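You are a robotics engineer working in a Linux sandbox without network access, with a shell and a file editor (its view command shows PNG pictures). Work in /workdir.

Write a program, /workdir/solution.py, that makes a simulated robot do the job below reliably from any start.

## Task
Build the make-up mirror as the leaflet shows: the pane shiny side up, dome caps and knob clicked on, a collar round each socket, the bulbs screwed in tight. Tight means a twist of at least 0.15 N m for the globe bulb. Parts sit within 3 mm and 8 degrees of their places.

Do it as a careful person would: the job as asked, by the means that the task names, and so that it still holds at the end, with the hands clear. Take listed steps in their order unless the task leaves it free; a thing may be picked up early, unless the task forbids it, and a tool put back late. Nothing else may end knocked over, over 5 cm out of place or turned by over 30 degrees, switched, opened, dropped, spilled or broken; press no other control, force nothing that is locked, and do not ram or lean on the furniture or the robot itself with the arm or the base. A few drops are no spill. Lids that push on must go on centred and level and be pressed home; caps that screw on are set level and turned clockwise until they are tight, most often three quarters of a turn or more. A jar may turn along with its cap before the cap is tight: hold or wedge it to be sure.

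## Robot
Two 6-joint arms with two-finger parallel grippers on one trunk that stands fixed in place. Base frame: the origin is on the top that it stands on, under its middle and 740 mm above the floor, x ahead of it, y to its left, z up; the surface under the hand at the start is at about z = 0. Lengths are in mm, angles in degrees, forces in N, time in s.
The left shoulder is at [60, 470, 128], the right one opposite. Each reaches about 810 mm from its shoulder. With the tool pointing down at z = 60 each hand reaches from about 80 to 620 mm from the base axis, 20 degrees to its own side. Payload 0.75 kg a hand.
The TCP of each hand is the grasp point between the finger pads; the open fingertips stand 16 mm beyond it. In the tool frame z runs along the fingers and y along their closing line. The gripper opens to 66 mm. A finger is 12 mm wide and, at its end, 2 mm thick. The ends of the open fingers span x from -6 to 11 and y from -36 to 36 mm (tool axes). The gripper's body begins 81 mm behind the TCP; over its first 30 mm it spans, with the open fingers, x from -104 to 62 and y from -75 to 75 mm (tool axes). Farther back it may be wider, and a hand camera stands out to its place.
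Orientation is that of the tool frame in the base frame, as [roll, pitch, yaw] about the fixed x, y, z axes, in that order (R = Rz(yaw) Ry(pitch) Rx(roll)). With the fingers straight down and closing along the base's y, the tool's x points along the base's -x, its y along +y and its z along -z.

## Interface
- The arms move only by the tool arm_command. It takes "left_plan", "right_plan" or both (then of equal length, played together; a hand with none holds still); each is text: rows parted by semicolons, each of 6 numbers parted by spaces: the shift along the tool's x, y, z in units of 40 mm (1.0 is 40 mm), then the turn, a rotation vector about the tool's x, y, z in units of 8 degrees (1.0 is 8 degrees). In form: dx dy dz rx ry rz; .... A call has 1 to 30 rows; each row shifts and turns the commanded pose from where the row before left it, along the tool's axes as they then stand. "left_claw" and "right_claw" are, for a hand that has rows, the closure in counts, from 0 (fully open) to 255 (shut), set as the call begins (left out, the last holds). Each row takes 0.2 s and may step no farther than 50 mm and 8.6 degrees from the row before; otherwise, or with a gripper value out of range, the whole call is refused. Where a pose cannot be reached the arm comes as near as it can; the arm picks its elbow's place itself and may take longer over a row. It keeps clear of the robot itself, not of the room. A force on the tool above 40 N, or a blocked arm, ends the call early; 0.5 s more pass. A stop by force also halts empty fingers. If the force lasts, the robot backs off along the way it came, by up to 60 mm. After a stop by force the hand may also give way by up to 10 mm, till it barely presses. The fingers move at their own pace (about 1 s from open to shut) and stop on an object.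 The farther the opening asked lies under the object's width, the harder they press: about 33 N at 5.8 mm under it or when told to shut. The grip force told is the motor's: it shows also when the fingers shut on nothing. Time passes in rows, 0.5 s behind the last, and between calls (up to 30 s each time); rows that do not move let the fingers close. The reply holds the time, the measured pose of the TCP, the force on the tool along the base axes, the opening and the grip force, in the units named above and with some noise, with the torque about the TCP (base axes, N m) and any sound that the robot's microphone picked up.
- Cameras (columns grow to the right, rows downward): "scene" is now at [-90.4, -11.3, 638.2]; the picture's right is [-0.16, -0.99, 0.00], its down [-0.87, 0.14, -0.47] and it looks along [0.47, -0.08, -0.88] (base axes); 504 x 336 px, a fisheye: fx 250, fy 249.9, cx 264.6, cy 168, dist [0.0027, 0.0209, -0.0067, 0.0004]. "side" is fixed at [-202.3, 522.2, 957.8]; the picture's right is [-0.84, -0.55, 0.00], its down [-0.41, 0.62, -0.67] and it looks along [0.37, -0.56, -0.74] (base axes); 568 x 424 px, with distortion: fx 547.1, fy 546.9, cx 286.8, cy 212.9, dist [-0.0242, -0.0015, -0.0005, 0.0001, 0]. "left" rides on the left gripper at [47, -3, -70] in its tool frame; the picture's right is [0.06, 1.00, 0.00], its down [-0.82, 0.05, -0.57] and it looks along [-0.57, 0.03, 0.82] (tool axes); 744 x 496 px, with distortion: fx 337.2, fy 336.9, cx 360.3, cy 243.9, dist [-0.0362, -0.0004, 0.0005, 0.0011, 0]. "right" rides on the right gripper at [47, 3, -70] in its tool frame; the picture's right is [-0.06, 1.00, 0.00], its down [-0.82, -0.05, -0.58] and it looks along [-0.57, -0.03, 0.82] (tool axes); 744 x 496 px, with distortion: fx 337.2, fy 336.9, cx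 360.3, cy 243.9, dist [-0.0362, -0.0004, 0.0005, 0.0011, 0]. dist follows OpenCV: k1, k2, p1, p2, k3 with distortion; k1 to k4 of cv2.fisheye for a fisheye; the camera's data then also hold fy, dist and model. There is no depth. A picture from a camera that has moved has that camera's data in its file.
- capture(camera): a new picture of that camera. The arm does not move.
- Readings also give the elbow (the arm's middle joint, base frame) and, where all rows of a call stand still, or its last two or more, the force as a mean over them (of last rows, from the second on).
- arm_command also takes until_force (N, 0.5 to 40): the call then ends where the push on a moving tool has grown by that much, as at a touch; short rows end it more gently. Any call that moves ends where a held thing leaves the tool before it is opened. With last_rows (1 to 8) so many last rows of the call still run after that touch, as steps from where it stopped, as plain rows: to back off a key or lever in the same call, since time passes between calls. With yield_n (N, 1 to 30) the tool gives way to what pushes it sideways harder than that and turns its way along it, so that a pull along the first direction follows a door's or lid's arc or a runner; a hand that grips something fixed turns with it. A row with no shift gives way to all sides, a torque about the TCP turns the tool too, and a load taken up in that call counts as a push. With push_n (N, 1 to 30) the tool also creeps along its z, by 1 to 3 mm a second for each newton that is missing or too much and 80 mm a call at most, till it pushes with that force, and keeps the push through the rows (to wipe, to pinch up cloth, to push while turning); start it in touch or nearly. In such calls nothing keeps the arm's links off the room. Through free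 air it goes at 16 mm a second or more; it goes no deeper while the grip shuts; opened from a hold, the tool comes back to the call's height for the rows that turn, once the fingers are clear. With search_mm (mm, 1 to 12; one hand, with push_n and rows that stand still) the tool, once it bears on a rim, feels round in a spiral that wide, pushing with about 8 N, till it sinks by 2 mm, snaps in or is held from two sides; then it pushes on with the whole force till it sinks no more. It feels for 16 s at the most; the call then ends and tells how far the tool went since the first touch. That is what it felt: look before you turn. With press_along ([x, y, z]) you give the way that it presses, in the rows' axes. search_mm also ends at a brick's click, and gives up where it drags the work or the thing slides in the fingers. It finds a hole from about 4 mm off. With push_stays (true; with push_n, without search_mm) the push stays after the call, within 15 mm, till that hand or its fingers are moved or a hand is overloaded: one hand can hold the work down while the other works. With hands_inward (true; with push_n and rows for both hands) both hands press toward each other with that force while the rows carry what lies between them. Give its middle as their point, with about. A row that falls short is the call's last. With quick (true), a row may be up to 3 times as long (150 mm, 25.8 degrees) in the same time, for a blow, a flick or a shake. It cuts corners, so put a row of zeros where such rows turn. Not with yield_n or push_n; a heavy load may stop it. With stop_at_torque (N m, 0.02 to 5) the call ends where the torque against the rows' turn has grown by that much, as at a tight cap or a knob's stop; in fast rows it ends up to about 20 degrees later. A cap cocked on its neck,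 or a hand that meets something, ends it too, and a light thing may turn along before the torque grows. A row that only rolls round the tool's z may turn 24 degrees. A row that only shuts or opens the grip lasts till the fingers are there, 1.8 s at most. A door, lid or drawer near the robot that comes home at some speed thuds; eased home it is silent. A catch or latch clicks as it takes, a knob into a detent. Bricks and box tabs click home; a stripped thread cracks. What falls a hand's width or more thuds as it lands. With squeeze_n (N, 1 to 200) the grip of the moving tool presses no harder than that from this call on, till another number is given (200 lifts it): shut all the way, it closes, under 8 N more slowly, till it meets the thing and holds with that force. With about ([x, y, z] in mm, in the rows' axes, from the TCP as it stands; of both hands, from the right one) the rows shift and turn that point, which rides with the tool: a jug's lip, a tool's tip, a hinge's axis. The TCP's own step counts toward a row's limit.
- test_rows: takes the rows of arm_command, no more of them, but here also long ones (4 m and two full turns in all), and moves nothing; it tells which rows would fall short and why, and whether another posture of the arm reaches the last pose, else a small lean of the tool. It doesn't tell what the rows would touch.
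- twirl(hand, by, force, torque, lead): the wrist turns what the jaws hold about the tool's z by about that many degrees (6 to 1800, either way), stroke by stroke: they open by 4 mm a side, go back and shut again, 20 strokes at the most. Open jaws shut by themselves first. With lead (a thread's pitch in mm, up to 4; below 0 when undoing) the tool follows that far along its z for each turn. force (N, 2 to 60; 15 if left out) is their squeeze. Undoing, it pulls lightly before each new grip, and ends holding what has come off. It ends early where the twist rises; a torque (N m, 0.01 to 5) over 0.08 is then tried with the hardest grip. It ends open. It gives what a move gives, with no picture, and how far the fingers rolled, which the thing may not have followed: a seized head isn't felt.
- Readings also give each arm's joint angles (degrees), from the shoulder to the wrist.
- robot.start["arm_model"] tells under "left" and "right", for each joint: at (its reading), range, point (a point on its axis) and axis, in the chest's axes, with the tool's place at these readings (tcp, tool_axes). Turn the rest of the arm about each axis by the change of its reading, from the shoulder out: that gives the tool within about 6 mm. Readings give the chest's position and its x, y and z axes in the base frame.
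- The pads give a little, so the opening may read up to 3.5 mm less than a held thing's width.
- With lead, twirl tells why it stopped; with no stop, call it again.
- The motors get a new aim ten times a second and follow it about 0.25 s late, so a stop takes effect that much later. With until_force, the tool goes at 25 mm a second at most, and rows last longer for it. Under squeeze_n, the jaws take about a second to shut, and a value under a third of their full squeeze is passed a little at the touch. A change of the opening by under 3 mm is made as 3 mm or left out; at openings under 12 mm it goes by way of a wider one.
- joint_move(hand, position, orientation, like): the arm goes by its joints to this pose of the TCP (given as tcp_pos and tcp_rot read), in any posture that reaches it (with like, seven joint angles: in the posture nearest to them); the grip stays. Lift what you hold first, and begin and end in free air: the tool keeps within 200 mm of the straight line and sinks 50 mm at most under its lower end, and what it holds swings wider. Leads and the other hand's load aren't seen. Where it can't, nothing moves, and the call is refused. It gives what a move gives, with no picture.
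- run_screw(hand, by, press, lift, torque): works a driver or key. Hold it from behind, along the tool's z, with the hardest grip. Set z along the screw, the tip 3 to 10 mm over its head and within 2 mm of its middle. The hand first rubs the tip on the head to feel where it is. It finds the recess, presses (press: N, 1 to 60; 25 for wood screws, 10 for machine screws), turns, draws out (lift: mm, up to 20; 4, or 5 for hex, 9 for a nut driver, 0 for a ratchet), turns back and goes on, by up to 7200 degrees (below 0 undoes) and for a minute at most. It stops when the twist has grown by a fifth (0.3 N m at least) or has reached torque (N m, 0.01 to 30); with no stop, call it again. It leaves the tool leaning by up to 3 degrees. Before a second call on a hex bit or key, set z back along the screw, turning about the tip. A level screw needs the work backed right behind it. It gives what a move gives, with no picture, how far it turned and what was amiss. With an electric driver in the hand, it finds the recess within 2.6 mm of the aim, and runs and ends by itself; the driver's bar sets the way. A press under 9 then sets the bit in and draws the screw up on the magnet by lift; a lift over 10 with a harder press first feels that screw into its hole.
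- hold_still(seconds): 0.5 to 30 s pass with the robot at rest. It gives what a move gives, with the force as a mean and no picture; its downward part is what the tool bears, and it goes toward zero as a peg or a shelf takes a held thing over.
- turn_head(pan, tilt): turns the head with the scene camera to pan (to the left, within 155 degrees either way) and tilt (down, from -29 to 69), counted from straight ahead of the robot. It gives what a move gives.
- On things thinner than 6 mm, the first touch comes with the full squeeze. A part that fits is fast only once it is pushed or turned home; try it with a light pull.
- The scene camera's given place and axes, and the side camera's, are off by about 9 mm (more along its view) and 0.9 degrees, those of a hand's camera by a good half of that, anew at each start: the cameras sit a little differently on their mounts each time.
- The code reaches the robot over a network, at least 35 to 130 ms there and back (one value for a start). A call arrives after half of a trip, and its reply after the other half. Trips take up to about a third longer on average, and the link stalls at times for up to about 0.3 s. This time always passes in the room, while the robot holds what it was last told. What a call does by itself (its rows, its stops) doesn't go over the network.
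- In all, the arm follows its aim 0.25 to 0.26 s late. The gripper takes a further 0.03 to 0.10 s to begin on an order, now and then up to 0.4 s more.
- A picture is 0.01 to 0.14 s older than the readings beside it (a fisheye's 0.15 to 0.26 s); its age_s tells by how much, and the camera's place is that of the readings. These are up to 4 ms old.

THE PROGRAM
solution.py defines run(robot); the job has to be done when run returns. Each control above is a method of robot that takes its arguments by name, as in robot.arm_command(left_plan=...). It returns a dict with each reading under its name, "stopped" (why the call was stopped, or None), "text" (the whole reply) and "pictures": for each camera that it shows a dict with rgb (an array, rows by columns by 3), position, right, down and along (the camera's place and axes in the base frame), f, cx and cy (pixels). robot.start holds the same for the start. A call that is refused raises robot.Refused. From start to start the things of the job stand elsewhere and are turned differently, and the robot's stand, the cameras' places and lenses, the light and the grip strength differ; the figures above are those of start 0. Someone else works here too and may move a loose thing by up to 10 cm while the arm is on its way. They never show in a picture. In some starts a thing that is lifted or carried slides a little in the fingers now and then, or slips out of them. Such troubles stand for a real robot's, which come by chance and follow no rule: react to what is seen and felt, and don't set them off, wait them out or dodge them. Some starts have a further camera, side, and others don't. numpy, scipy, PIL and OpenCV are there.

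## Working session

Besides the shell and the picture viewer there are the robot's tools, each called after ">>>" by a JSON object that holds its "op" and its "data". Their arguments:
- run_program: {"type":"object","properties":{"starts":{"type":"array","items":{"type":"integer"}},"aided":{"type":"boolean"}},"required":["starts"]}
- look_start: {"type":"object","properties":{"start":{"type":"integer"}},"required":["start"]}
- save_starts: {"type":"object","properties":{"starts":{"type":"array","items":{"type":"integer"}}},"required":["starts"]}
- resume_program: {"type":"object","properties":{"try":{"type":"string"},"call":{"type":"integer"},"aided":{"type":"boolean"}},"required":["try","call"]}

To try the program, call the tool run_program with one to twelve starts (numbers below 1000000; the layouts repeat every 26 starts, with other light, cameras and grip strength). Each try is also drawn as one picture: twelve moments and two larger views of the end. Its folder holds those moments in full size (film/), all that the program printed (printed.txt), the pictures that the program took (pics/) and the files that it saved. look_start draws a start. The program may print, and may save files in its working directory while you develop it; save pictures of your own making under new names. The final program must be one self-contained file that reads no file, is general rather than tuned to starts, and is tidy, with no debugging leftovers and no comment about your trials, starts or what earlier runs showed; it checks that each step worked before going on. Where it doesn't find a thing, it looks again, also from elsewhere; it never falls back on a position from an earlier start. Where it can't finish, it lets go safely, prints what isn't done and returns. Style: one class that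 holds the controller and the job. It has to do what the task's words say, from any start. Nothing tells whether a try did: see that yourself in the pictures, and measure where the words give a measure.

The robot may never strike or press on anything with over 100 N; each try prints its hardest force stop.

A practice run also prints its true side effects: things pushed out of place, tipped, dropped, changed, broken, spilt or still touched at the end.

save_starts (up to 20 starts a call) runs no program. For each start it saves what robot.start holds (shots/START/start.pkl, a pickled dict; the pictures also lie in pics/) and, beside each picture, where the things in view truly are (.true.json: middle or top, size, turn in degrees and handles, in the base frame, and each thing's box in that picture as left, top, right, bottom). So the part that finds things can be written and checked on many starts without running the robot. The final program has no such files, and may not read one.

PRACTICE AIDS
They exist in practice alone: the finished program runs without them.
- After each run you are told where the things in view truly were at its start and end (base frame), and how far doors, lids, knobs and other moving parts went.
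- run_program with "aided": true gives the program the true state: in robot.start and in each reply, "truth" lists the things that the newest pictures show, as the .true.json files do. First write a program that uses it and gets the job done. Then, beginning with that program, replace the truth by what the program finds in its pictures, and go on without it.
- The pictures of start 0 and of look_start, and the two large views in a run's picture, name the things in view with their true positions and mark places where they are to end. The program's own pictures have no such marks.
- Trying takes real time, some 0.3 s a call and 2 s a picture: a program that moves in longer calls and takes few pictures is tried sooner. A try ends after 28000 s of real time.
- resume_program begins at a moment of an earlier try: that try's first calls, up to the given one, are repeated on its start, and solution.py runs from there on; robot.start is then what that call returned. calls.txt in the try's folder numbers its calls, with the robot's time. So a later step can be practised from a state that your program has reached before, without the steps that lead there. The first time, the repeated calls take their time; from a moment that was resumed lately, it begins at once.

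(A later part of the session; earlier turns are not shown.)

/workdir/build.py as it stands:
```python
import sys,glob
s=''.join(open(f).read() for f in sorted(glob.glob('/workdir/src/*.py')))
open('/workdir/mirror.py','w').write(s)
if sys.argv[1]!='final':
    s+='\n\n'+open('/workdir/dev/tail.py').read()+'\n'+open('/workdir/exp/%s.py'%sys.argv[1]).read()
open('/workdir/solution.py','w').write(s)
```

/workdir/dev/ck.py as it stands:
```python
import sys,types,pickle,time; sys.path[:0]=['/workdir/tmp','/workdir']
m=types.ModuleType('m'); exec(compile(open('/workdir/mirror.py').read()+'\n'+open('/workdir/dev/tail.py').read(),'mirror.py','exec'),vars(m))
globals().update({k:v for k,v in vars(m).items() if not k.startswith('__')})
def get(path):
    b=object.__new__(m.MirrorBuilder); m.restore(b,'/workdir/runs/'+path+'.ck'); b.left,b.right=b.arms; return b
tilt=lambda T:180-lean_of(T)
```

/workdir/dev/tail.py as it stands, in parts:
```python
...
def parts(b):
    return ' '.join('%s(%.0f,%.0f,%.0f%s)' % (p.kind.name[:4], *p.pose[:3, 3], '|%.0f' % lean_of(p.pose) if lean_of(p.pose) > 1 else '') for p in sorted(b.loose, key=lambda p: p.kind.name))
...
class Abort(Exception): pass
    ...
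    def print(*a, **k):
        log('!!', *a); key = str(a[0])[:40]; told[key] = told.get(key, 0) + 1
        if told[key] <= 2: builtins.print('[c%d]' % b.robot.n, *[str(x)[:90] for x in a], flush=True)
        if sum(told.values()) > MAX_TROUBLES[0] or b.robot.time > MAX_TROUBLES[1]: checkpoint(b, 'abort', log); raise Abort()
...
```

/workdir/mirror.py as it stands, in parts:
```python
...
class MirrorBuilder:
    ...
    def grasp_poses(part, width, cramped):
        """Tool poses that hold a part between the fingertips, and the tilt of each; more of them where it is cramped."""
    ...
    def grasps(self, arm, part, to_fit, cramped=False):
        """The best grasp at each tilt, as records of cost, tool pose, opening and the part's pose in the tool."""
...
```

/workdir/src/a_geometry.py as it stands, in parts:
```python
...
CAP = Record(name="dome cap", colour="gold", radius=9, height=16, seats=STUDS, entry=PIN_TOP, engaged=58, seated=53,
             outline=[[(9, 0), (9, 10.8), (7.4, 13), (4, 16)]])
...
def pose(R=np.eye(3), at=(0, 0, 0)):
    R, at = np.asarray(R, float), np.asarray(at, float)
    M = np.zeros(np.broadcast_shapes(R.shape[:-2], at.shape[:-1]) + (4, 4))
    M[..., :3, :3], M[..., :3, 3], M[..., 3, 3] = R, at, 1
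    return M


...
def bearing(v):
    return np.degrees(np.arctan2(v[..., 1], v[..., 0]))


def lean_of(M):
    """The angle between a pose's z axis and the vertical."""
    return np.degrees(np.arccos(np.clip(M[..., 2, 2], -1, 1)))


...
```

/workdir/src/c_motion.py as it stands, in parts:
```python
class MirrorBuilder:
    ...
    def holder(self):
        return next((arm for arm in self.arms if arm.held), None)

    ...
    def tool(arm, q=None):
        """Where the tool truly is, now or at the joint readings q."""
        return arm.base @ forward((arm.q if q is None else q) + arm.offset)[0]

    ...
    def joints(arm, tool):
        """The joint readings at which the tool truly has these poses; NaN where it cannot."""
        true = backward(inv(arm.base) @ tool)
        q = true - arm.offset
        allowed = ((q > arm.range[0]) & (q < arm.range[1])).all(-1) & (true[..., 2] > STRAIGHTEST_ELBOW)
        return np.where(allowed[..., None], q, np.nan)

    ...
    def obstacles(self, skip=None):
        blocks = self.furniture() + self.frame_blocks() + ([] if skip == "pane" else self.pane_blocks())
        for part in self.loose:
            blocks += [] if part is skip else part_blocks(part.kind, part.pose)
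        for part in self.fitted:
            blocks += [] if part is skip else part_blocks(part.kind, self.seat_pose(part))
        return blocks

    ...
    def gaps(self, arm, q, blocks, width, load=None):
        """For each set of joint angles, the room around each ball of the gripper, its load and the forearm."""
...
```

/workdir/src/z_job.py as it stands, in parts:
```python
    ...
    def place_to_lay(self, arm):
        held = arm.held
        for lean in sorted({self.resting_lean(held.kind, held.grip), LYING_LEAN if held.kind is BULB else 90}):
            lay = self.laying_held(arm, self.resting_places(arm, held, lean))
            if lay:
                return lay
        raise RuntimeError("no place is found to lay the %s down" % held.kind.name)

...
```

```bash
cd /workdir/dev; export OMP_NUM_THREADS=1; cat > d1.py <<'E'
from ck import *
b=get('022_start74/abort')
print(b.right.held, b.left.held)
t=time.time()
try:
    lay=b.place_to_lay(b.holder()); print(lay.cost, lay.place.pose[:3,3], lean_of(lay.place.pose), lean_of(lay.tool@b.holder().held.grip), lay.tool[:3,3], tilt(lay.tool), time.time()-t)
except RuntimeError as e: print(e)
E
python d1.py; (timeout 500 python p2.py 0 1 2 3 4 5 6 7 8 9 10 11 12 > ../tmp/p2a.txt &  timeout 500 python p2.py 13 14 15 16 17 18 19 20 21 22 23 24 25 > ../tmp/p2b.txt; wait); cat ../tmp/p2a.txt ../tmp/p2b.txt
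```

```text
namespace(kind=namespace(name='bulb', colour='white', radius=22.5, height=22.5, seats=array([[-130,   80],
       [-130,    0],
       [-130,  -80],
       [ 130,   80],
       [ 130,    0],
       [ 130,  -80]]), entry=107.5, engaged=103.5, seated=91, outline=[[(18.1, -13.8), (13.7, -27.9)], [(13.7, -27.9), (12.8, -38.4), (11.1, -42.1)], [(6.5, -42.1), (6.5, -57.5)]]), grip=array([[-0.98,  0.09, -0.15,  0.67],
       [ 0.07,  0.99,  0.14, -0.06],
       [ 0.16,  0.12, -0.98, 14.03],
       [ 0.  ,  0.  ,  0.  ,  1.  ]]), tries=13) None
23.356181356457398 [  90.  -100.    22.5] 74.0 59.99999999994268 [100.97 -97.11  42.02] 51.096063614189546 0.21773648262023926
0 n16  | l2 r3 r4 r7 | l5 | r2 r2 r5 r5 r5 | r2 r3 r3 r6/2 r> r3 r> r3 6s
1 n17  | l1 l1 l2 l4 | l2 | r2 r2 r3 l5 l8 l8 | r> r2 r3 r3 r6 r>21(618,-178) l9 r> l5 6s
2 n17  | l1 l1 l3 l3 | l1 | r3 r4 r5 r5 r6 r8 | r6/5[140] r2 r3 r4/7[130] r4 r6/3[230] 2s
3 n17  | l2 l2 l3 | l1 | r2 r2 r2 l7 r11 r> l4 | r2 l5 r> r2 r5 r5 r>20(483,-202) l9 8s
4 n17  | l1 l1 l2 l3 | l1 | r2 r2 r3 l4 l6 r> l3 | r2 r2/3[190] r3 r> l6 r> l4 r> l6 6s
5 n17  | l1 l1 l3 l3 | l2 | r2 r3 r4 r6 l8 r8 | r3 r2 r2 r3 r5 r> r7 4s
6 n16  | l1 l1 l2 | l1 | r2 r2 r2 r7 l9 r11 | r5 r2 r3 r6 r> r5 r> l6 6s
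7 n17  | l2 l2 l3 l5 | l2 | r2 r2 r2 l5 r9 r> l4 | r2 r3 r3 r4 r> r4 r> l5 5s
8 n17  | l1 l2 l2 l3 | l1 | r2 r2 r3 l8 r> l4 r> l4 | r4 r2 r3 r> l4 r> l6 r> l6 8s
9 n17  | l2 l3 l3 l5 | l3 | r1 r2 r2 r4 r5 r8 | r2 r2 r2 r6 r7 r> r3 3s
10 n17  | l1 l1 l1 l3 | l1 | r2 r3 r4 l5 l6 r> l3 | r2 r2 r3 r> l5 r> l4 r> l7 8s
11 n17  | l1 l1 l2 l3 | l3 | r2 r3 r3 r4 r5 r6 | r2 r3/4[170] r3 r3 r4 r5 2s
12 n17  | l1 l1 l2 l2 | l1 | r2 r2 r3 l4 l7 r> l4 | l2 r3 r2 r> l6 r> l6 r> l6 8s
13 n17  | l2 l2 l3 l5 | | r2 r2 r3 l8 r> l7 r> l7 | r2 r3 r3 r5 r7 l> l3 4s
14 n17  | l1 l1 l2 l3 | l2 | r2 l4 l4 l9 r> l3 r> l3 | r2 r2 r2/7[120] l5 r> l4 r> l4 6s
15 n17  | l1 l1 l3 l4 | l5 | r2 r3 r4 r4 r5 r7 | r> r2 r3 r3/4[180] r3 r> r3 r> r3/5[160] 14s
16 n17  | l1 l2 l3 l4 | l2 | r2 r3 r5 l5 r> l3 r> l4 | r2/3[160] r3 r4 r> l5 r> l4 r> l5 9s
17 n17  | l1 l2 l2 r4 | l5 | r2 r2 r2 r5 r6 r> l5 | r6 r3 r3 r4 r5 r6 2s
18 n17  | l1 l2 l2 l3 | l5 | r2 r2 r2 r5 r6 FAIL[(-36, -346)] seats[0] | r2 r2 r3 r> r3 r> r3 r> r5 9s
19 n17  | l1 l2 l3 l3 | l1 | r2 r2 r2 l4 r7 r14(58,-329) | r2 r2 r> r3 r> r3 r> r4 r> r7 16s
20 n17  | l1 l1 l2 l2 | l4 | r2 r3 r3 l5 l5 r> l3 | r2 r2 r3/2 r> l5 r> l4 r> l4 6s
21 n17  | l1 l2 l3 l4 | l1 | r2 r2 r4 l5 r> l3 r> l3 | r2 r3 r3 r6 r> l8 r> l6 5s
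22 n17  | l1 l1 l2 l2 | l1 | r2 l2 r4 l4 l6 r> l4 | r5 r1 r2 r> l5 r> l5 r> l5 6s
23 n16  | l1 l1 l2 l3 | | r1 r2 r2 l5 r10 r> l3 | r3 r4 r4 r3 r> r3 r> r7 8s
24 n16  | l1 l3 l3 l4 | l1 | r3 r3 r3 l8 r> l5 | r2 r3 r3 r> l4 r> l4 r> l4 7s
25 n17  | l1 r2 l4 l5 | l4 | r2 r2 r3 r8 l9 r> l2 | r2 r3 r3 r4 r11 r> l4 6s
```

```bash
cd /workdir; python build.py full
```

```text
(no output)
```

>>> {"op": "run_program", "data": {"starts": [75,76,77,78,79,80,81,82,83,84,85,86]}}

```text
start 75: the program ran to its end; ended at 1981 s after 1078 calls; force stops 0; side effects: none; picture: runs/023_start75/film.png
truly, at the start (base frame, mm): mirror frame middle [344.0, 55.0, 31.0], turned -94.0 degrees; mirror pane middle [466.0, 378.0, 33.0], turned -96.0 degrees; socket collar middle [134.0, -44.0, 8.0], turned -59.0 degrees; socket collar middle [249.0, -293.0, 8.0], turned -133.0 degrees; socket collar middle [47.0, -180.0, 8.0], turned 23.0 degrees; socket collar middle [294.0, -224.0, 8.0], turned 167.0 degrees; socket collar middle [454.0, -414.0, 8.0], turned -122.0 degrees; socket collar middle [195.0, -393.0, 8.0], turned -29.0 degrees; dome cap middle [286.0, 347.0, 8.0], turned 163.0 degrees; dome cap middle [327.0, 367.0, 8.0], turned 94.0 degrees; dome cap middle [203.0, 276.0, 8.0], turned 55.0 degrees; dome cap middle [322.0, 455.0, 8.0], turned -86.0 degrees; dimmer knob middle [408.0, 469.0, 9.0], turned -97.0 degrees; globe bulb middle [328.0, -354.0, 18.0], turned -15.0 degrees; globe bulb middle [173.0, -235.0, 18.0], turned 16.0 degrees; globe bulb middle [353.0, -448.0, 18.0], turned -44.0 degrees
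truly, at the end (base frame, mm): mirror frame middle [344.0, 54.0, 31.0], turned -93.0 degrees; mirror pane middle [361.0, 54.0, 51.0], turned -93.0 degrees; socket collar middle [352.0, 184.0, 40.0], turned -52.0 degrees; socket collar middle [417.0, -80.0, 40.0], turned -122.0 degrees; socket collar middle [432.0, 178.0, 40.0], turned 22.0 degrees; socket collar middle [256.0, -71.0, 40.0], turned 167.0 degrees; socket collar middle [335.0, -75.0, 40.0], turned -67.0 degrees; socket collar middle [272.0, 189.0, 40.0], turned 168.0 degrees; dome cap middle [287.0, -9.0, 61.0], turned 130.0 degrees; dome cap middle [436.0, 115.0, 61.0], turned 75.0 degrees; dome cap middle [295.0, 123.0, 61.0], turned 55.0 degrees; dome cap middle [429.0, -17.0, 61.0], turned 65.0 degrees; dimmer knob middle [246.0, 60.0, 44.0], turned -138.0 degrees; globe bulb middle [256.0, -71.0, 74.0], turned 168.0 degrees; globe bulb middle [271.0, 188.0, 74.0], turned -114.0 degrees; globe bulb middle [336.0, -76.0, 74.0], turned -133.0 degrees
[c204] the knob is no longer where it was
[c453] the collar does not enter its seat
[c612] the right arm stays 5 mm off its goal
[c1078] The mirror is built.

start 76: the program ran to its end; ended at 1444 s after 784 calls; force stops 1, the hardest at 40 N; side effects: none; picture: runs/023_start76/film.png
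truly, at the start (base frame, mm): mirror frame middle [320.0, 160.0, 31.0], turned -96.0 degrees; mirror pane middle [462.0, 487.0, 33.0], turned -82.0 degrees; socket collar middle [95.0, 2.0, 8.0], turned -16.0 degrees; socket collar middle [70.0, -195.0, 8.0], turned 31.0 degrees; socket collar middle [85.0, -119.0, 8.0], turned 152.0 degrees; socket collar middle [576.0, -160.0, 8.0], turned -145.0 degrees; socket collar middle [202.0, -135.0, 8.0], turned -172.0 degrees; socket collar middle [244.0, -221.0, 8.0], turned -129.0 degrees; dome cap middle [194.0, 486.0, 8.0], turned -11.0 degrees; dome cap middle [95.0, 333.0, 8.0], turned -171.0 degrees; dome cap middle [99.0, 249.0, 8.0], turned -176.0 degrees; dome cap middle [311.0, 473.0, 8.0], turned -45.0 degrees; dimmer knob middle [267.0, 439.0, 9.0], turned 15.0 degrees; globe bulb middle [338.0, -215.0, 26.0], turned 179.0 degrees; globe bulb middle [378.0, -332.0, 18.0], turned -88.0 degrees; globe bulb middle [156.0, -278.0, 18.0], turned 102.0 degrees
truly, at the end (base frame, mm): mirror frame middle [319.0, 160.0, 31.0], turned -96.0 degrees; mirror pane middle [338.0, 159.0, 51.0], turned -96.0 degrees; socket collar middle [254.0, 298.0, 40.0], turned -76.0 degrees; socket collar middle [333.0, 289.0, 40.0], turned 70.0 degrees; socket collar middle [413.0, 281.0, 40.0], turned 143.0 degrees; socket collar middle [386.0, 23.0, 40.0], turned -114.0 degrees; socket collar middle [227.0, 40.0, 40.0], turned 108.0 degrees; socket collar middle [306.0, 32.0, 40.0], turned -98.0 degrees; dome cap middle [401.0, 85.0, 61.0], turned 129.0 degrees; dome cap middle [415.0, 217.0, 61.0], turned -160.0 degrees; dome cap middle [260.0, 100.0, 61.0], turned 144.0 degrees; dome cap middle [274.0, 232.0, 61.0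], turned -94.0 degrees; dimmer knob middle [222.0, 171.0, 44.0], turned -45.0 degrees; globe bulb middle [333.0, 290.0, 74.0], turned -82.0 degrees; globe bulb middle [253.0, 298.0, 74.0], turned -164.0 degrees; globe bulb middle [413.0, 281.0, 74.0], turned -47.0 degrees
[c338] the fingers closed to 50 mm, not on the collar
[c784] The mirror is built.

start 77: the program ran to its end; ended at 1577 s after 856 calls; force stops 0; side effects: none; picture: runs/023_start77/film.png
truly, at the start (base frame, mm): mirror frame middle [376.0, 56.0, 31.0], turned -88.0 degrees; mirror pane middle [365.0, 346.0, 33.0], turned -93.0 degrees; socket collar middle [241.0, -314.0, 8.0], turned 90.0 degrees; socket collar middle [296.0, -170.0, 8.0], turned 125.0 degrees; socket collar middle [232.0, -185.0, 8.0], turned -13.0 degrees; socket collar middle [130.0, -193.0, 8.0], turned 16.0 degrees; socket collar middle [319.0, -414.0, 8.0], turned 118.0 degrees; socket collar middle [249.0, -437.0, 8.0], turned 36.0 degrees; dome cap middle [205.0, -16.0, 8.0], turned 162.0 degrees; dome cap middle [35.0, 91.0, 8.0], turned -94.0 degrees; dome cap middle [61.0, 201.0, 8.0], turned 143.0 degrees; dimmer knob middle [113.0, 67.0, 9.0], turned 96.0 degrees; globe bulb middle [315.0, -314.0, 18.0], turned -113.0 degrees; globe bulb middle [437.0, -460.0, 18.0], turned -37.0 degrees; globe bulb middle [39.0, -217.0, 18.0], turned 125.0 degrees; globe bulb middle [467.0, -196.0, 48.0], turned -90.0 degrees
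truly, at the end (base frame, mm): mirror frame middle [376.0, 55.0, 31.0], turned -88.0 degrees; mirror pane middle [393.0, 57.0, 51.0], turned -88.0 degrees; socket collar middle [460.0, -72.0, 40.0], turned 99.0 degrees; socket collar middle [380.0, -75.0, 40.0], turned 117.0 degrees; socket collar middle [299.0, -77.0, 40.0], turned -6.0 degrees; socket collar middle [292.0, 183.0, 40.0], turned -134.0 degrees; socket collar middle [371.0, 186.0, 40.0], turned 140.0 degrees; socket collar middle [451.0, 188.0, 40.0], turned 56.0 degrees; dome cap middle [325.0, -12.0, 61.0], turned -168.0 degrees; dome cap middle [467.0, -8.0, 61.0], turned 16.0 degrees; dome cap middle [462.0, 124.0, 61.0], turned -67.0 degrees; dimmer knob middle [278.0, 52.0, 44.0], turned 77.0 degrees; globe bulb middle [300.0, -77.0, 74.0], turned -161.0 degrees; globe bulb middle [291.0, 183.0, 74.0], turned -98.0 degrees; globe bulb middle [371.0, 185.0, 74.0], turned -91.0 degrees; globe bulb middle [380.0, -74.0, 74.0], turned -84.0 degrees
[c341] the collar is no longer where it was
[c856] The mirror is built.

start 78: the program ran to its end; ended at 1782 s after 967 calls; force stops 0; side effects: none; picture: runs/023_start78/film.png
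truly, at the start (base frame, mm): mirror frame middle [326.0, -133.0, 31.0], turned -89.0 degrees; mirror pane middle [456.0, 193.0, 33.0], turned -88.0 degrees; socket collar middle [188.0, -418.0, 8.0], turned 68.0 degrees; socket collar middle [655.0, -400.0, 8.0], turned 86.0 degrees; socket collar middle [270.0, -423.0, 8.0], turned -12.0 degrees; socket collar middle [61.0, -234.0, 8.0], turned -155.0 degrees; socket collar middle [438.0, -651.0, 8.0], turned -72.0 degrees; socket collar middle [177.0, -613.0, 8.0], turned 61.0 degrees; dome cap middle [111.0, -127.0, 8.0], turned 49.0 degrees; dome cap middle [174.0, 94.0, 8.0], turned 177.0 degrees; dome cap middle [69.0, 141.0, 8.0], turned 53.0 degrees; dome cap middle [262.0, 118.0, 8.0], turned 88.0 degrees; dimmer knob middle [323.0, 188.0, 9.0], turned 58.0 degrees; globe bulb middle [650.0, -491.0, 18.0], turned 145.0 degrees; globe bulb middle [256.0, -519.0, 18.0], turned -90.0 degrees; globe bulb middle [288.0, -674.0, 18.0], turned 5.0 degrees
truly, at the end (base frame, mm): mirror frame middle [325.0, -133.0, 31.0], turned -89.0 degrees; mirror pane middle [343.0, -133.0, 51.0], turned -89.0 degrees; socket collar middle [323.0, -3.0, 40.0], turned -22.0 degrees; socket collar middle [404.0, -2.0, 40.0], turned 116.0 degrees; socket collar middle [328.0, -263.0, 40.0], turned 13.0 degrees; socket collar middle [244.0, -4.0, 40.0], turned 108.0 degrees; socket collar middle [407.0, -263.0, 40.0], turned -42.0 degrees; socket collar middle [246.0, -265.0, 40.0], turned 150.0 degrees; dome cap middle [273.0, -200.0, 61.0], turned 68.0 degrees; dome cap middle [272.0, -68.0, 61.0], turned -82.0 degrees; dome cap middle [414.0, -66.0, 61.0], turned 158.0 degrees; dome cap middle [415.0, -198.0, 61.0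], turned -4.0 degrees; dimmer knob middle [227.0, -135.0, 44.0], turned 37.0 degrees; globe bulb middle [327.0, -263.0, 74.0], turned 108.0 degrees; globe bulb middle [324.0, -4.0, 74.0], turned -109.0 degrees; globe bulb middle [247.0, -265.0, 74.0], turned 91.0 degrees
[c122] the left arm was stopped: stopped in row 6 (left hand): the held thing left the tool; the 
[c212] the dome cap is no longer where it was
[c258] the dome cap is no longer where it was
[c721] the bulb does not enter its seat
[c967] The mirror is built.

start 79: the program ran to its end; ended at 1782 s after 953 calls; force stops 0; side effects: none; picture: runs/023_start79/film.png
truly, at the start (base frame, mm): mirror frame middle [345.0, 100.0, 31.0], turned -90.0 degrees; mirror pane middle [434.0, 449.0, 33.0], turned -85.0 degrees; socket collar middle [266.0, -381.0, 8.0], turned -10.0 degrees; socket collar middle [341.0, -366.0, 8.0], turned -5.0 degrees; socket collar middle [254.0, -274.0, 8.0], turned -91.0 degrees; socket collar middle [78.0, -106.0, 8.0], turned -66.0 degrees; socket collar middle [164.0, -56.0, 8.0], turned -103.0 degrees; socket collar middle [160.0, -141.0, 8.0], turned -11.0 degrees; dome cap middle [305.0, 508.0, 8.0], turned 159.0 degrees; dome cap middle [51.0, 203.0, 8.0], turned 99.0 degrees; dome cap middle [225.0, 331.0, 8.0], turned 40.0 degrees; dimmer knob middle [269.0, 434.0, 9.0], turned 116.0 degrees; globe bulb middle [625.0, -198.0, 18.0], turned -80.0 degrees; globe bulb middle [330.0, -264.0, 18.0], turned -101.0 degrees; globe bulb middle [230.0, -158.0, 18.0], turned 120.0 degrees; globe bulb middle [522.0, -45.0, 18.0], turned -47.0 degrees
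truly, at the end (base frame, mm): mirror frame middle [344.0, 100.0, 31.0], turned -90.0 degrees; mirror pane middle [362.0, 101.0, 51.0], turned -90.0 degrees; socket collar middle [344.0, -31.0, 40.0], turned 22.0 degrees; socket collar middle [264.0, -29.0, 40.0], turned 35.0 degrees; socket collar middle [264.0, 230.0, 40.0], turned -131.0 degrees; socket collar middle [346.0, 229.0, 40.0], turned -56.0 degrees; socket collar middle [425.0, 230.0, 40.0], turned -82.0 degrees; socket collar middle [425.0, -30.0, 40.0], turned -86.0 degrees; dome cap middle [434.0, 165.0, 61.0], turned 91.0 degrees; dome cap middle [433.0, 33.0, 61.0], turned -154.0 degrees; dome cap middle [292.0, 166.0, 61.0], turned 93.0 degrees; dimmer knob middle [246.0, 100.0, 44.0], turned 116.0 degrees; globe bulb middle [265.0, 230.0, 74.0], turned -113.0 degrees; globe bulb middle [345.0, 230.0, 74.0], turned -57.0 degrees; globe bulb middle [264.0, -30.0, 74.0], turned -114.0 degrees; globe bulb middle [425.0, 229.0, 74.0], turned 71.0 degrees
[c124] the left arm was stopped: stopped in row 6 (left hand): the held thing left the tool; the 
[c249] the right arm was stopped: stopped in row 6 (right hand): the held thing left the tool; th
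[c839] a bulb is not to be found
[c953] The mirror is built.

start 80: the program ran to its end; ended at 1403 s after 772 calls; force stops 0; side effects: none; picture: runs/023_start80/film.png
truly, at the start (base frame, mm): mirror frame middle [281.0, 34.0, 31.0], turned -174.0 degrees; mirror pane middle [423.0, 287.0, 33.0], turned -87.0 degrees; socket collar middle [102.0, -180.0, 8.0], turned -154.0 degrees; socket collar middle [209.0, -230.0, 8.0], turned 84.0 degrees; socket collar middle [96.0, -259.0, 8.0], turned 86.0 degrees; socket collar middle [258.0, -396.0, 8.0], turned -23.0 degrees; socket collar middle [289.0, -306.0, 8.0], turned -85.0 degrees; socket collar middle [217.0, -293.0, 8.0], turned -98.0 degrees; dome cap middle [173.0, 340.0, 8.0], turned -46.0 degrees; dome cap middle [188.0, 245.0, 8.0], turned 174.0 degrees; dome cap middle [334.0, 450.0, 8.0], turned -127.0 degrees; dome cap middle [197.0, 397.0, 8.0], turned 19.0 degrees; dimmer knob middle [278.0, 219.0, 9.0], turned 131.0 degrees; globe bulb middle [567.0, -215.0, 18.0], turned 70.0 degrees; globe bulb middle [393.0, -270.0, 48.0], turned -90.0 degrees; globe bulb middle [446.0, -462.0, 18.0], turned -33.0 degrees
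truly, at the end (base frame, mm): mirror frame middle [280.0, 33.0, 31.0], turned -175.0 degrees; mirror pane middle [282.0, 15.0, 51.0], turned -175.0 degrees; socket collar middle [410.0, 45.0, 40.0], turned 106.0 degrees; socket collar middle [144.0, 101.0, 40.0], turned -7.0 degrees; socket collar middle [152.0, 21.0, 40.0], turned 65.0 degrees; socket collar middle [403.0, 125.0, 40.0], turned -164.0 degrees; socket collar middle [418.0, -34.0, 40.0], turned -76.0 degrees; socket collar middle [159.0, -58.0, 40.0], turned -98.0 degrees; dome cap middle [223.0, -62.0, 61.0], turned 80.0 degrees; dome cap middle [210.0, 80.0, 61.0], turned 175.0 degrees; dome cap middle [341.0, 92.0, 61.0], turned -178.0 degrees; dome cap middle [354.0, -50.0, 61.0], turned 147.0 degrees; dimmer knob middle [272.0, 131.0, 44.0], turned 122.0 degrees; globe bulb middle [410.0, 45.0, 74.0], turned -116.0 degrees; globe bulb middle [158.0, -58.0, 74.0], turned -82.0 degrees; globe bulb middle [417.0, -35.0, 74.0], turned -116.0 degrees
[c772] The mirror is built.

start 81: the program ran to its end; ended at 1431 s after 771 calls; force stops 0; side effects: none; picture: runs/023_start81/film.png
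truly, at the start (base frame, mm): mirror frame middle [317.0, 82.0, 31.0], turned -91.0 degrees; mirror pane middle [388.0, 436.0, 33.0], turned -90.0 degrees; socket collar middle [240.0, -228.0, 8.0], turned 172.0 degrees; socket collar middle [494.0, -393.0, 8.0], turned -168.0 degrees; socket collar middle [179.0, -198.0, 8.0], turned 38.0 degrees; socket collar middle [19.0, -219.0, 8.0], turned -42.0 degrees; socket collar middle [261.0, -158.0, 8.0], turned 74.0 degrees; socket collar middle [192.0, -328.0, 8.0], turned -140.0 degrees; dome cap middle [228.0, 397.0, 8.0], turned 82.0 degrees; dome cap middle [59.0, 245.0, 8.0], turned -20.0 degrees; dome cap middle [172.0, 337.0, 8.0], turned 158.0 degrees; dimmer knob middle [286.0, 306.0, 9.0], turned 57.0 degrees; globe bulb middle [99.0, -8.0, 18.0], turned -114.0 degrees; globe bulb middle [370.0, -376.0, 18.0], turned 119.0 degrees; globe bulb middle [94.0, -291.0, 18.0], turned 45.0 degrees; globe bulb middle [417.0, -146.0, 48.0], turned -90.0 degrees
truly, at the end (base frame, mm): mirror frame middle [317.0, 83.0, 31.0], turned -91.0 degrees; mirror pane middle [334.0, 83.0, 51.0], turned -91.0 degrees; socket collar middle [395.0, -48.0, 40.0], turned 162.0 degrees; socket collar middle [315.0, -47.0, 40.0], turned -117.0 degrees; socket collar middle [398.0, 211.0, 40.0], turned -2.0 degrees; socket collar middle [238.0, 213.0, 40.0], turned -122.0 degrees; socket collar middle [235.0, -46.0, 40.0], turned 63.0 degrees; socket collar middle [317.0, 213.0, 40.0], turned -172.0 degrees; dome cap middle [264.0, 149.0, 61.0], turned 51.0 degrees; dome cap middle [263.0, 17.0, 61.0], turned 80.0 degrees; dome cap middle [406.0, 148.0, 61.0], turned -162.0 degrees; dimmer knob middle [219.0, 84.0, 44.0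], turned 7.0 degrees; globe bulb middle [238.0, 214.0, 74.0], turned -69.0 degrees; globe bulb middle [315.0, -47.0, 74.0], turned -112.0 degrees; globe bulb middle [398.0, 212.0, 74.0], turned -47.0 degrees; globe bulb middle [395.0, -48.0, 74.0], turned -139.0 degrees
[c301] the right arm stays 3 mm off its goal
[c686] the bulb is no longer where it was
[c771] The mirror is built.

start 82: the program ran to its end; ended at 1499 s after 843 calls; force stops 0; side effects: none; picture: runs/023_start82/film.png
truly, at the start (base frame, mm): mirror frame middle [345.0, 150.0, 31.0], turned -90.0 degrees; mirror pane middle [317.0, 493.0, 33.0], turned -101.0 degrees; socket collar middle [294.0, -247.0, 8.0], turned 96.0 degrees; socket collar middle [312.0, -167.0, 8.0], turned -152.0 degrees; socket collar middle [480.0, -328.0, 8.0], turned -178.0 degrees; socket collar middle [399.0, -358.0, 8.0], turned -84.0 degrees; socket collar middle [164.0, -1.0, 8.0], turned -179.0 degrees; socket collar middle [306.0, -87.0, 8.0], turned 90.0 degrees; dome cap middle [523.0, 294.0, 8.0], turned 104.0 degrees; dome cap middle [165.0, 337.0, 8.0], turned 152.0 degrees; dome cap middle [521.0, 346.0, 8.0], turned 177.0 degrees; dome cap middle [173.0, 595.0, 8.0], turned 90.0 degrees; dimmer knob middle [181.0, 231.0, 9.0], turned -69.0 degrees; globe bulb middle [219.0, -301.0, 18.0], turned -24.0 degrees; globe bulb middle [560.0, -131.0, 18.0], turned -115.0 degrees; globe bulb middle [170.0, -177.0, 18.0], turned 176.0 degrees
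truly, at the end (base frame, mm): mirror frame middle [345.0, 151.0, 31.0], turned -90.0 degrees; mirror pane middle [363.0, 151.0, 51.0], turned -90.0 degrees; socket collar middle [346.0, 280.0, 40.0], turned 134.0 degrees; socket collar middle [425.0, 21.0, 40.0], turned 68.0 degrees; socket collar middle [265.0, 281.0, 40.0], turned -118.0 degrees; socket collar middle [266.0, 21.0, 40.0], turned -64.0 degrees; socket collar middle [426.0, 280.0, 40.0], turned -151.0 degrees; socket collar middle [345.0, 21.0, 40.0], turned 100.0 degrees; dome cap middle [292.0, 217.0, 61.0], turned 159.0 degrees; dome cap middle [434.0, 217.0, 61.0], turned 158.0 degrees; dome cap middle [292.0, 85.0, 61.0], turned 29.0 degrees; dimmer knob middle [247.0, 151.0, 44.0], turned -70.0 degrees; globe bulb middle [425.0, 281.0, 74.0], turned -59.0 degrees; globe bulb middle [265.0, 281.0, 74.0], turned -84.0 degrees; globe bulb middle [345.0, 281.0, 74.0], turned -50.0 degrees; globe bulb middle [265.0, 21.0, 74.0], turned -99.0 degrees
[c159] the dome cap is no longer where it was
[c843] The mirror is built.

start 83: the program ran to its end; ended at 1518 s after 824 calls; force stops 0; side effects: none; picture: runs/023_start83/film.png
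truly, at the start (base frame, mm): mirror frame middle [347.0, 41.0, 31.0], turned -88.0 degrees; mirror pane middle [467.0, 386.0, 33.0], turned -80.0 degrees; socket collar middle [74.0, -208.0, 8.0], turned 94.0 degrees; socket collar middle [137.0, -196.0, 8.0], turned -93.0 degrees; socket collar middle [234.0, -279.0, 8.0], turned -85.0 degrees; socket collar middle [652.0, -247.0, 8.0], turned 81.0 degrees; socket collar middle [149.0, -369.0, 8.0], turned -31.0 degrees; socket collar middle [76.0, -63.0, 8.0], turned -22.0 degrees; dome cap middle [209.0, 249.0, 8.0], turned -105.0 degrees; dome cap middle [504.0, 249.0, 8.0], turned 30.0 degrees; dome cap middle [124.0, 330.0, 8.0], turned -40.0 degrees; dome cap middle [154.0, 104.0, 8.0], turned 135.0 degrees; dimmer knob middle [277.0, 465.0, 9.0], turned 146.0 degrees; globe bulb middle [311.0, -247.0, 18.0], turned -83.0 degrees; globe bulb middle [262.0, -455.0, 18.0], turned -156.0 degrees; globe bulb middle [489.0, -421.0, 18.0], turned -1.0 degrees
truly, at the end (base frame, mm): mirror frame middle [347.0, 41.0, 31.0], turned -88.0 degrees; mirror pane middle [364.0, 43.0, 51.0], turned -88.0 degrees; socket collar middle [262.0, 168.0, 40.0], turned -7.0 degrees; socket collar middle [353.0, -88.0, 40.0], turned -133.0 degrees; socket collar middle [272.0, -92.0, 40.0], turned -75.0 degrees; socket collar middle [432.0, -85.0, 40.0], turned 102.0 degrees; socket collar middle [342.0, 172.0, 40.0], turned -161.0 degrees; socket collar middle [422.0, 174.0, 40.0], turned -2.0 degrees; dome cap middle [291.0, 105.0, 61.0], turned -105.0 degrees; dome cap middle [433.0, 111.0, 61.0], turned 9.0 degrees; dome cap middle [438.0, -21.0, 61.0], turned 128.0 degrees; dome cap middle [296.0, -27.0, 61.0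], turned -166.0 degrees; dimmer knob middle [249.0, 37.0, 44.0], turned 25.0 degrees; globe bulb middle [341.0, 171.0, 74.0], turned -134.0 degrees; globe bulb middle [432.0, -85.0, 74.0], turned -125.0 degrees; globe bulb middle [421.0, 174.0, 74.0], turned -95.0 degrees
[c85] the pane is not seen well in the fingers
[c89] the pane is not seen well in the fingers
[c729] the right arm stays 5 mm off its goal
[c770] the right arm stays 3 mm off its goal
[c772] the right arm fell short of its goal
[c824] The mirror is built.

start 84: the program ran to its end; ended at 328 s after 183 calls; force stops 0; side effects: none; picture: runs/023_start84/film.png
truly, at the start (base frame, mm): mirror frame middle [345.0, 50.0, 31.0], turned -90.0 degrees; mirror pane middle [415.0, 349.0, 33.0], turned -74.0 degrees; socket collar middle [86.0, -333.0, 8.0], turned -109.0 degrees; socket collar middle [256.0, -173.0, 8.0], turned -25.0 degrees; socket collar middle [159.0, -312.0, 8.0], turned -91.0 degrees; socket collar middle [82.0, -105.0, 8.0], turned 63.0 degrees; socket collar middle [220.0, -270.0, 8.0], turned 169.0 degrees; socket collar middle [268.0, -442.0, 8.0], turned -78.0 degrees; dome cap middle [124.0, 303.0, 8.0], turned 8.0 degrees; dome cap middle [358.0, 253.0, 8.0], turned -151.0 degrees; dome cap middle [530.0, 171.0, 8.0], turned -19.0 degrees; dome cap middle [330.0, 486.0, 8.0], turned -158.0 degrees; dimmer knob middle [507.0, 251.0, 9.0], turned -17.0 degrees; globe bulb middle [321.0, -215.0, 18.0], turned -114.0 degrees; globe bulb middle [625.0, -304.0, 18.0], turned 107.0 degrees; globe bulb middle [96.0, -238.0, 18.0], turned -73.0 degrees
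truly, at the end (base frame, mm): mirror frame middle [345.0, 50.0, 31.0], turned -90.0 degrees; mirror pane middle [363.0, 51.0, 51.0], turned -90.0 degrees; socket collar middle [86.0, -333.0, 8.0], turned -109.0 degrees; socket collar middle [256.0, -173.0, 8.0], turned -25.0 degrees; socket collar middle [159.0, -312.0, 8.0], turned -91.0 degrees; socket collar middle [82.0, -105.0, 8.0], turned 63.0 degrees; socket collar middle [220.0, -270.0, 8.0], turned 169.0 degrees; socket collar middle [268.0, -442.0, 8.0], turned -78.0 degrees; dome cap middle [292.0, -16.0, 61.0], turned 78.0 degrees; dome cap middle [515.0, 54.0, 9.0], turned -62.0 degrees; dome cap middle [434.0, 116.0, 61.0], turned 153.0 degrees; dimmer knob middle [507.0, 251.0, 9.0], turned -17.0 degrees; globe bulb middle [321.0, -215.0, 18.0], turned -114.0 degrees; globe bulb middle [625.0, -304.0, 18.0], turned 107.0 degrees; globe bulb middle [96.0, -238.0, 18.0], turned -73.0 degrees; globe bulb middle [503.0, -473.0, 18.0], turned -136.0 degrees
[c120] the left arm was stopped: stopped in row 5 (left hand): the held thing left the tool; the 
[c180] no way is found to take a dome cap and fit it
[c181] no way is found to take a dome cap and fit it

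start 85: the program ran to its end; ended at 1421 s after 765 calls; force stops 0; side effects: none; picture: runs/023_start85/film.png
truly, at the start (base frame, mm): mirror frame middle [345.0, 50.0, 31.0], turned -90.0 degrees; mirror pane middle [471.0, 371.0, 33.0], turned -87.0 degrees; socket collar middle [290.0, -328.0, 8.0], turned -82.0 degrees; socket collar middle [153.0, -44.0, 8.0], turned -93.0 degrees; socket collar middle [350.0, -433.0, 8.0], turned 33.0 degrees; socket collar middle [223.0, -444.0, 8.0], turned -8.0 degrees; socket collar middle [208.0, -180.0, 8.0], turned -171.0 degrees; socket collar middle [26.0, -144.0, 8.0], turned 61.0 degrees; dome cap middle [94.0, 35.0, 8.0], turned -54.0 degrees; dome cap middle [150.0, 144.0, 8.0], turned 27.0 degrees; dome cap middle [228.0, 418.0, 8.0], turned -33.0 degrees; dome cap middle [282.0, 534.0, 8.0], turned -53.0 degrees; dimmer knob middle [354.0, 506.0, 9.0], turned 30.0 degrees; globe bulb middle [523.0, -221.0, 18.0], turned 85.0 degrees; globe bulb middle [393.0, -270.0, 48.0], turned -90.0 degrees; globe bulb middle [615.0, -262.0, 18.0], turned -171.0 degrees
truly, at the end (base frame, mm): mirror frame middle [345.0, 51.0, 31.0], turned -90.0 degrees; mirror pane middle [363.0, 52.0, 51.0], turned -90.0 degrees; socket collar middle [345.0, -80.0, 40.0], turned -76.0 degrees; socket collar middle [265.0, 180.0, 40.0], turned -152.0 degrees; socket collar middle [425.0, -79.0, 40.0], turned 74.0 degrees; socket collar middle [346.0, 181.0, 40.0], turned -78.0 degrees; socket collar middle [265.0, -79.0, 40.0], turned -172.0 degrees; socket collar middle [425.0, 180.0, 40.0], turned 22.0 degrees; dome cap middle [434.0, -15.0, 61.0], turned 35.0 degrees; dome cap middle [292.0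, -15.0, 61.0], turned 97.0 degrees; dome cap middle [434.0, 117.0, 61.0], turned -72.0 degrees; dome cap middle [292.0, 117.0, 61.0], turned -124.0 degrees; dimmer knob middle [247.0, 51.0, 44.0], turned -121.0 degrees; globe bulb middle [425.0, 181.0, 74.0], turned -99.0 degrees; globe bulb middle [265.0, -79.0, 74.0], turned -69.0 degrees; globe bulb middle [345.0, 181.0, 74.0], turned -75.0 degrees
[c86] the left arm stays 1 mm off its goal
[c250] the collar is no longer where it was
[c708] the bulb cannot be laid down here
[c765] The mirror is built.

start 86: the program ran to its end; ended at 1434 s after 794 calls; force stops 0; side effects: none; picture: runs/023_start86/film.png
truly, at the start (base frame, mm): mirror frame middle [345.0, 150.0, 31.0], turned -90.0 degrees; mirror pane middle [394.0, 491.0, 33.0], turned -70.0 degrees; socket collar middle [298.0, -87.0, 8.0], turned 121.0 degrees; socket collar middle [282.0, -233.0, 8.0], turned 3.0 degrees; socket collar middle [289.0, -161.0, 8.0], turned 139.0 degrees; socket collar middle [132.0, -161.0, 8.0], turned -93.0 degrees; socket collar middle [329.0, -381.0, 8.0], turned -170.0 degrees; socket collar middle [259.0, -345.0, 8.0], turned -130.0 degrees; dome cap middle [158.0, 220.0, 8.0], turned 128.0 degrees; dome cap middle [156.0, 259.0, 8.0], turned -104.0 degrees; dome cap middle [188.0, 403.0, 8.0], turned -50.0 degrees; dome cap middle [242.0, 449.0, 8.0], turned -156.0 degrees; dimmer knob middle [172.0, 170.0, 9.0], turned 73.0 degrees; globe bulb middle [532.0, -133.0, 18.0], turned -91.0 degrees; globe bulb middle [135.0, 15.0, 18.0], turned 109.0 degrees; globe bulb middle [400.0, -316.0, 18.0], turned 5.0 degrees
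truly, at the end (base frame, mm): mirror frame middle [345.0, 151.0, 31.0], turned -90.0 degrees; mirror pane middle [363.0, 152.0, 51.0], turned -90.0 degrees; socket collar middle [265.0, 21.0, 40.0], turned 132.0 degrees; socket collar middle [345.0, 21.0, 40.0], turned 12.0 degrees; socket collar middle [425.0, 22.0, 40.0], turned -59.0 degrees; socket collar middle [425.0, 280.0, 40.0], turned -122.0 degrees; socket collar middle [345.0, 280.0, 40.0], turned -39.0 degrees; socket collar middle [265.0, 280.0, 40.0], turned -31.0 degrees; dome cap middle [292.0, 85.0, 61.0], turned 139.0 degrees; dome cap middle [292.0, 217.0, 61.0], turned -84.0 degrees; dome cap middle [434.0, 85.0, 61.0], turned 139.0 degrees; dome cap middle [434.0, 217.0, 61.0], turned 175.0 degrees; dimmer knob middle [247.0, 150.0, 44.0], turned 83.0 degrees; globe bulb middle [264.0, 281.0, 74.0], turned 48.0 degrees; globe bulb middle [345.0, 21.0, 74.0], turned -129.0 degrees; globe bulb middle [424.0, 281.0, 74.0], turned -49.0 degrees
[c220] the collar is no longer where it was
[c794] The mirror is built.
```

```bash
cd /workdir/dev; cat tr.sh; W=220 ./tr.sh 023_start84 100 183 | head -50; ls ../runs/023_start84/pics | tail -12
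```

```text
#!/bin/bash
# tr.sh run from to [exclude]
X=${4:-settle\\|roll\\|search}
awk -v a=$2 -v b=$3 '{split($2,c,"[c\\]]"); if (c[2]+0>=a && c[2]+0<=b) print}' /workdir/runs/$1/trace.txt | grep -v "^\[[0-9]* c[0-9]*\] \($X\)" | sed 's/the \(right\|left\) tool went since the first touch//; s/stopped in row//; s/  */ /g; s/^\[[0-9]* /[/' | cut -c1-${W:-125}
[c109] measure_frame [331.91 46.42 -0.35] -90.36
[c109] inspect_pane DONE
[c109] checkpoint step2
[c109] plan dome cap left at [517. 167. -0.] lean 0 tilt 8 cost 1.0 
[c119] pick True w 16.7
[c120] !! the left arm was stopped: 5 (left hand): the held thing left the tool; the commanded pose is now the measured one
[c123] plan dome cap left at [345. 250. -0.] lean 0 tilt 0 cost 1.4 
[c129] pick True w 16.9
[c131] track n 33 share 0.89 z 83.7 lean 0.7
[c131] measure_grip [ 4.06 0.07 19.13] [ 0.01 0. -1. ]
[c131] measure_frame [331.84 44.91 -0.11] -90.33
[c136] press 3 [ 0.29 -0.23 54.65] F [ 0.61 -1.16 5.56] w 16.9 
[c138] click True [-0.16 -0.22 53.58]
[c140] insert DONE seat 0
[c140] plan dome cap left at [317. 482. -0.] lean 0 tilt 0 cost 1.7 
[c146] pick True w 16.6
[c148] track n 33 share 0.89 z 82.3 lean 0.2
[c148] measure_grip [ 3.97 0.01 19.41] [-0. 0. -1.]
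[c148] measure_frame [331.76 45.25 -0.3 ] -90.39
[c157] press 3 [ 0.14 -0.03 56.9 ] F [ 1.99 -1.98 5.53] w 16.6 
[c158] press 4 [ 0.14 -0.13 53.69] F [ 0.33 -0.19 7.85] w 16.6 
[c160] click True [-0.1 0.45 52.62]
[c162] insert DONE seat 1
[c162] plan dome cap left at [112. 299. -0.] lean 0 tilt 8 cost 2.5 
[c168] pick True w 16.7
[c170] track n 34 share 0.87 z 83.6 lean 1.7
[c170] measure_grip [ 3.91 0.16 19.78] [ 0.11 0. -0.99]
[c170] measure_frame [331.71 45.14 -0.12] -90.34
[c175] press 3 [ 0.38 -0.58 54.37] F [ 4.9 -10.04 5.36] w 16.7 
[c178] click True [ 0.2 0.23 53.59]
[c180] insert DONE seat 2
[c180] !! no way is found to take a dome cap and fit it
[c181] !! no way is found to take a dome cap and fit it
[c182] !! no way is found to take a dome cap and fit it
[c183] !! no way is found to take a dome cap and fit it
[c183] !! no way is found to take a dome cap and fit it
[c183] !! no way is found to take a dome cap and fit it
[c183] !! no way is found to take a dome cap and fit it
[c183] !! no way is found to take a dome cap and fit it
[c183] !! no way is found to take a dome cap and fit it
[c183] !! no way is found to take a dome cap and fit it
[c183] !! no way is found to take a dome cap and fit it
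[c183] !! no way is found to take a dome cap and fit it
[c183] !! no way is found to take a dome cap and fit it
[c183] !! no way is found to take a dome cap and fit it
[c183] checkpoint abort
152_left.json
152_left.png
159_left.json
159_left.png
171_left.json
171_left.png
178_left.json
178_left.png
196_left.json
196_left.png
202_left.json
202_left.png
```

View /workdir/runs/023_start84/film.png

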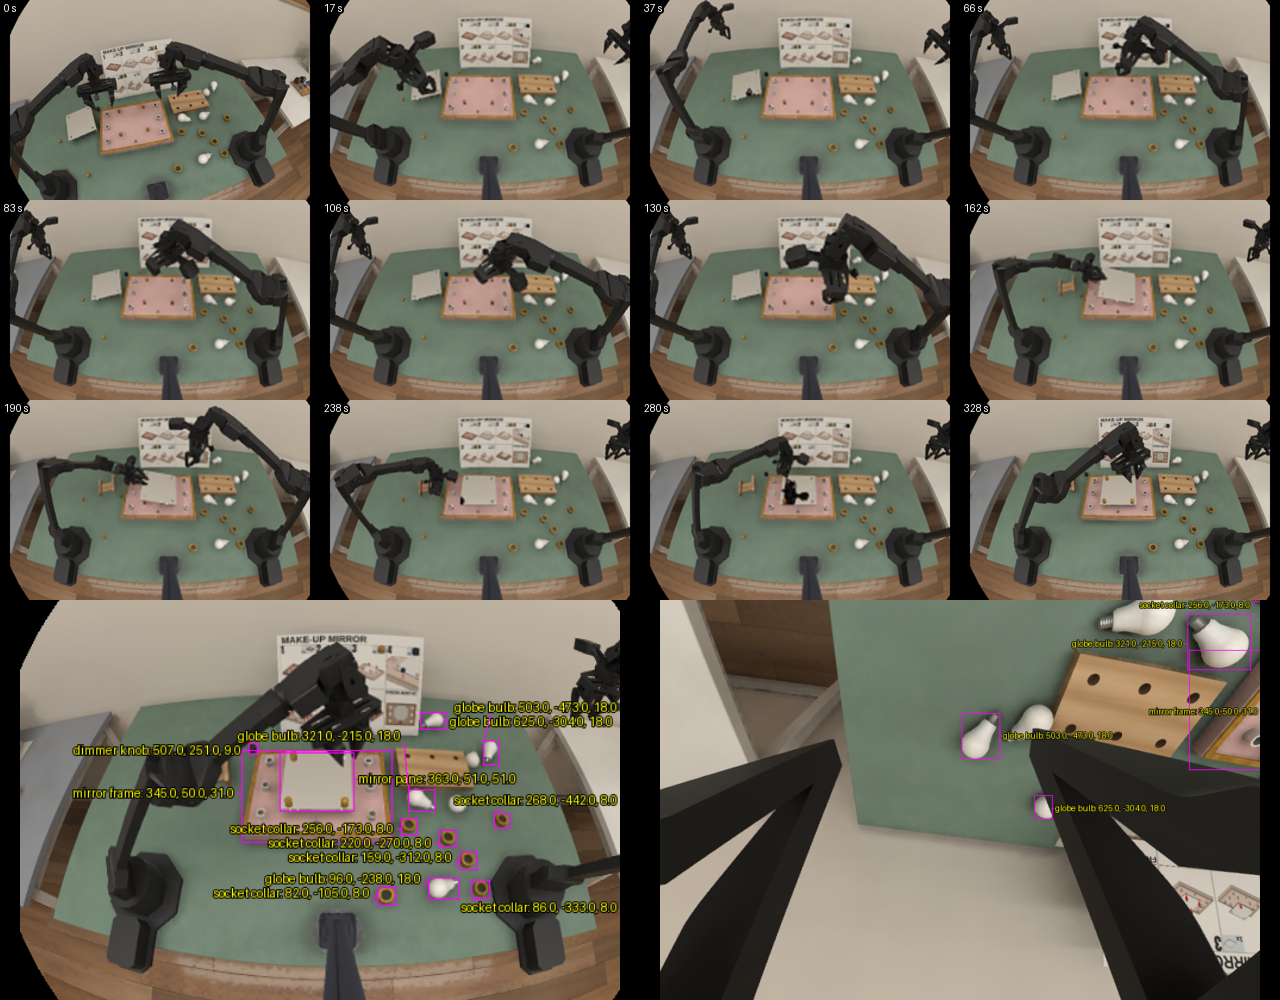

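```bash
cd /workdir/dev; export OMP_NUM_THREADS=1; cat > d2.py <<'E'
from ck import *
np.set_printoptions(precision=1,suppress=True,linewidth=200)
b=get('023_start84/abort')
print(parts(b))
print('leaflet',b.leaflet[:3,3],bearing(b.leaflet[:3,0]),'frame',b.frame[:3,3])
p=[p for p in b.loose if p.kind is CAP][0]
print(p.pose)
for arm in b.arms:
  for cr in (False,True):
    width=min(2*9+(9 if cr else 20),66)
    tools,tilts=b.grasp_poses(p,width,cr)
    q=b.joints(arm,tools); ok=~np.isnan(q).any(1)
    print(arm.name,cr,len(tools),ok.sum(),[ (round(g.cost,1),round(tilt(g.tool))) for g in b.grasps(arm,p,False,cr)])
    if ok.any():
        g=b.gaps(arm,q[ok],b.obstacles(skip=p),width)
        for t,tt,gg in zip(tools[ok],tilts[ok],g): print('   ',tt,round(bearing(-t[:3,0])),gg.argmin(),round(gg.min(),1))
E
python d2.py
```

```text
bulb(446,-403,22|71) bulb(312,-204,22|68) bulb(294,-315,22|68) bulb(614,-327,21|70) bulb(502,-487,21|67) bulb(76,-225,21|70) coll(203,-274,-0) coll(240,-177,-1) coll(67,-107,-0) coll(253,-446,-0) coll(144,-315,-0) coll(70,-336,-0) dome(509,54,9|90) knob(496,245,-2)
leaflet [554.5 -49.2   0. ] 1.1772183417976043 frame [331.7  45.1   0. ]
[[ -0.    0.5  -0.9 508.9]
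 [ -0.   -0.9  -0.5  53.7]
 [ -1.    0.    0.    8.9]
 [  0.    0.    0.    1. ]]
left False 30 12 []
    -56 -151 29 -52.4
    -48 -151 29 -30.1
    -40 -151 29 -29.3
    -32 -151 29 -8.5
    -24 -151 14 -2.2
    -16 -151 14 2.4
    16 29 1 4.1
    24 29 6 2.0
    32 29 26 -9.8
    40 29 26 -16.4
    48 29 7 -20.6
    56 29 26 -29.4
left True 30 12 []
    -56 -151 29 -52.4
    -48 -151 29 -30.1
    -40 -151 29 -29.3
    -32 -151 29 -8.5
    -24 -151 14 -0.9
    -16 -151 14 4.1
    16 29 1 4.1
    24 29 26 2.1
    32 29 26 -9.8
    40 29 26 -16.4
    48 29 7 -20.3
    56 29 26 -29.4
right False 30 7 []
    -56 -151 29 -52.4
    -48 -151 29 -30.1
    -40 -151 29 -29.3
    -32 -151 29 -8.5
    40 29 26 -16.4
    48 29 7 -20.6
    56 29 26 -29.4
right True 30 7 []
    -56 -151 29 -52.4
    -48 -151 29 -30.1
    -40 -151 29 -29.3
    -32 -151 29 -8.5
    40 29 26 -16.4
    48 29 7 -20.3
    56 29 26 -29.4
```

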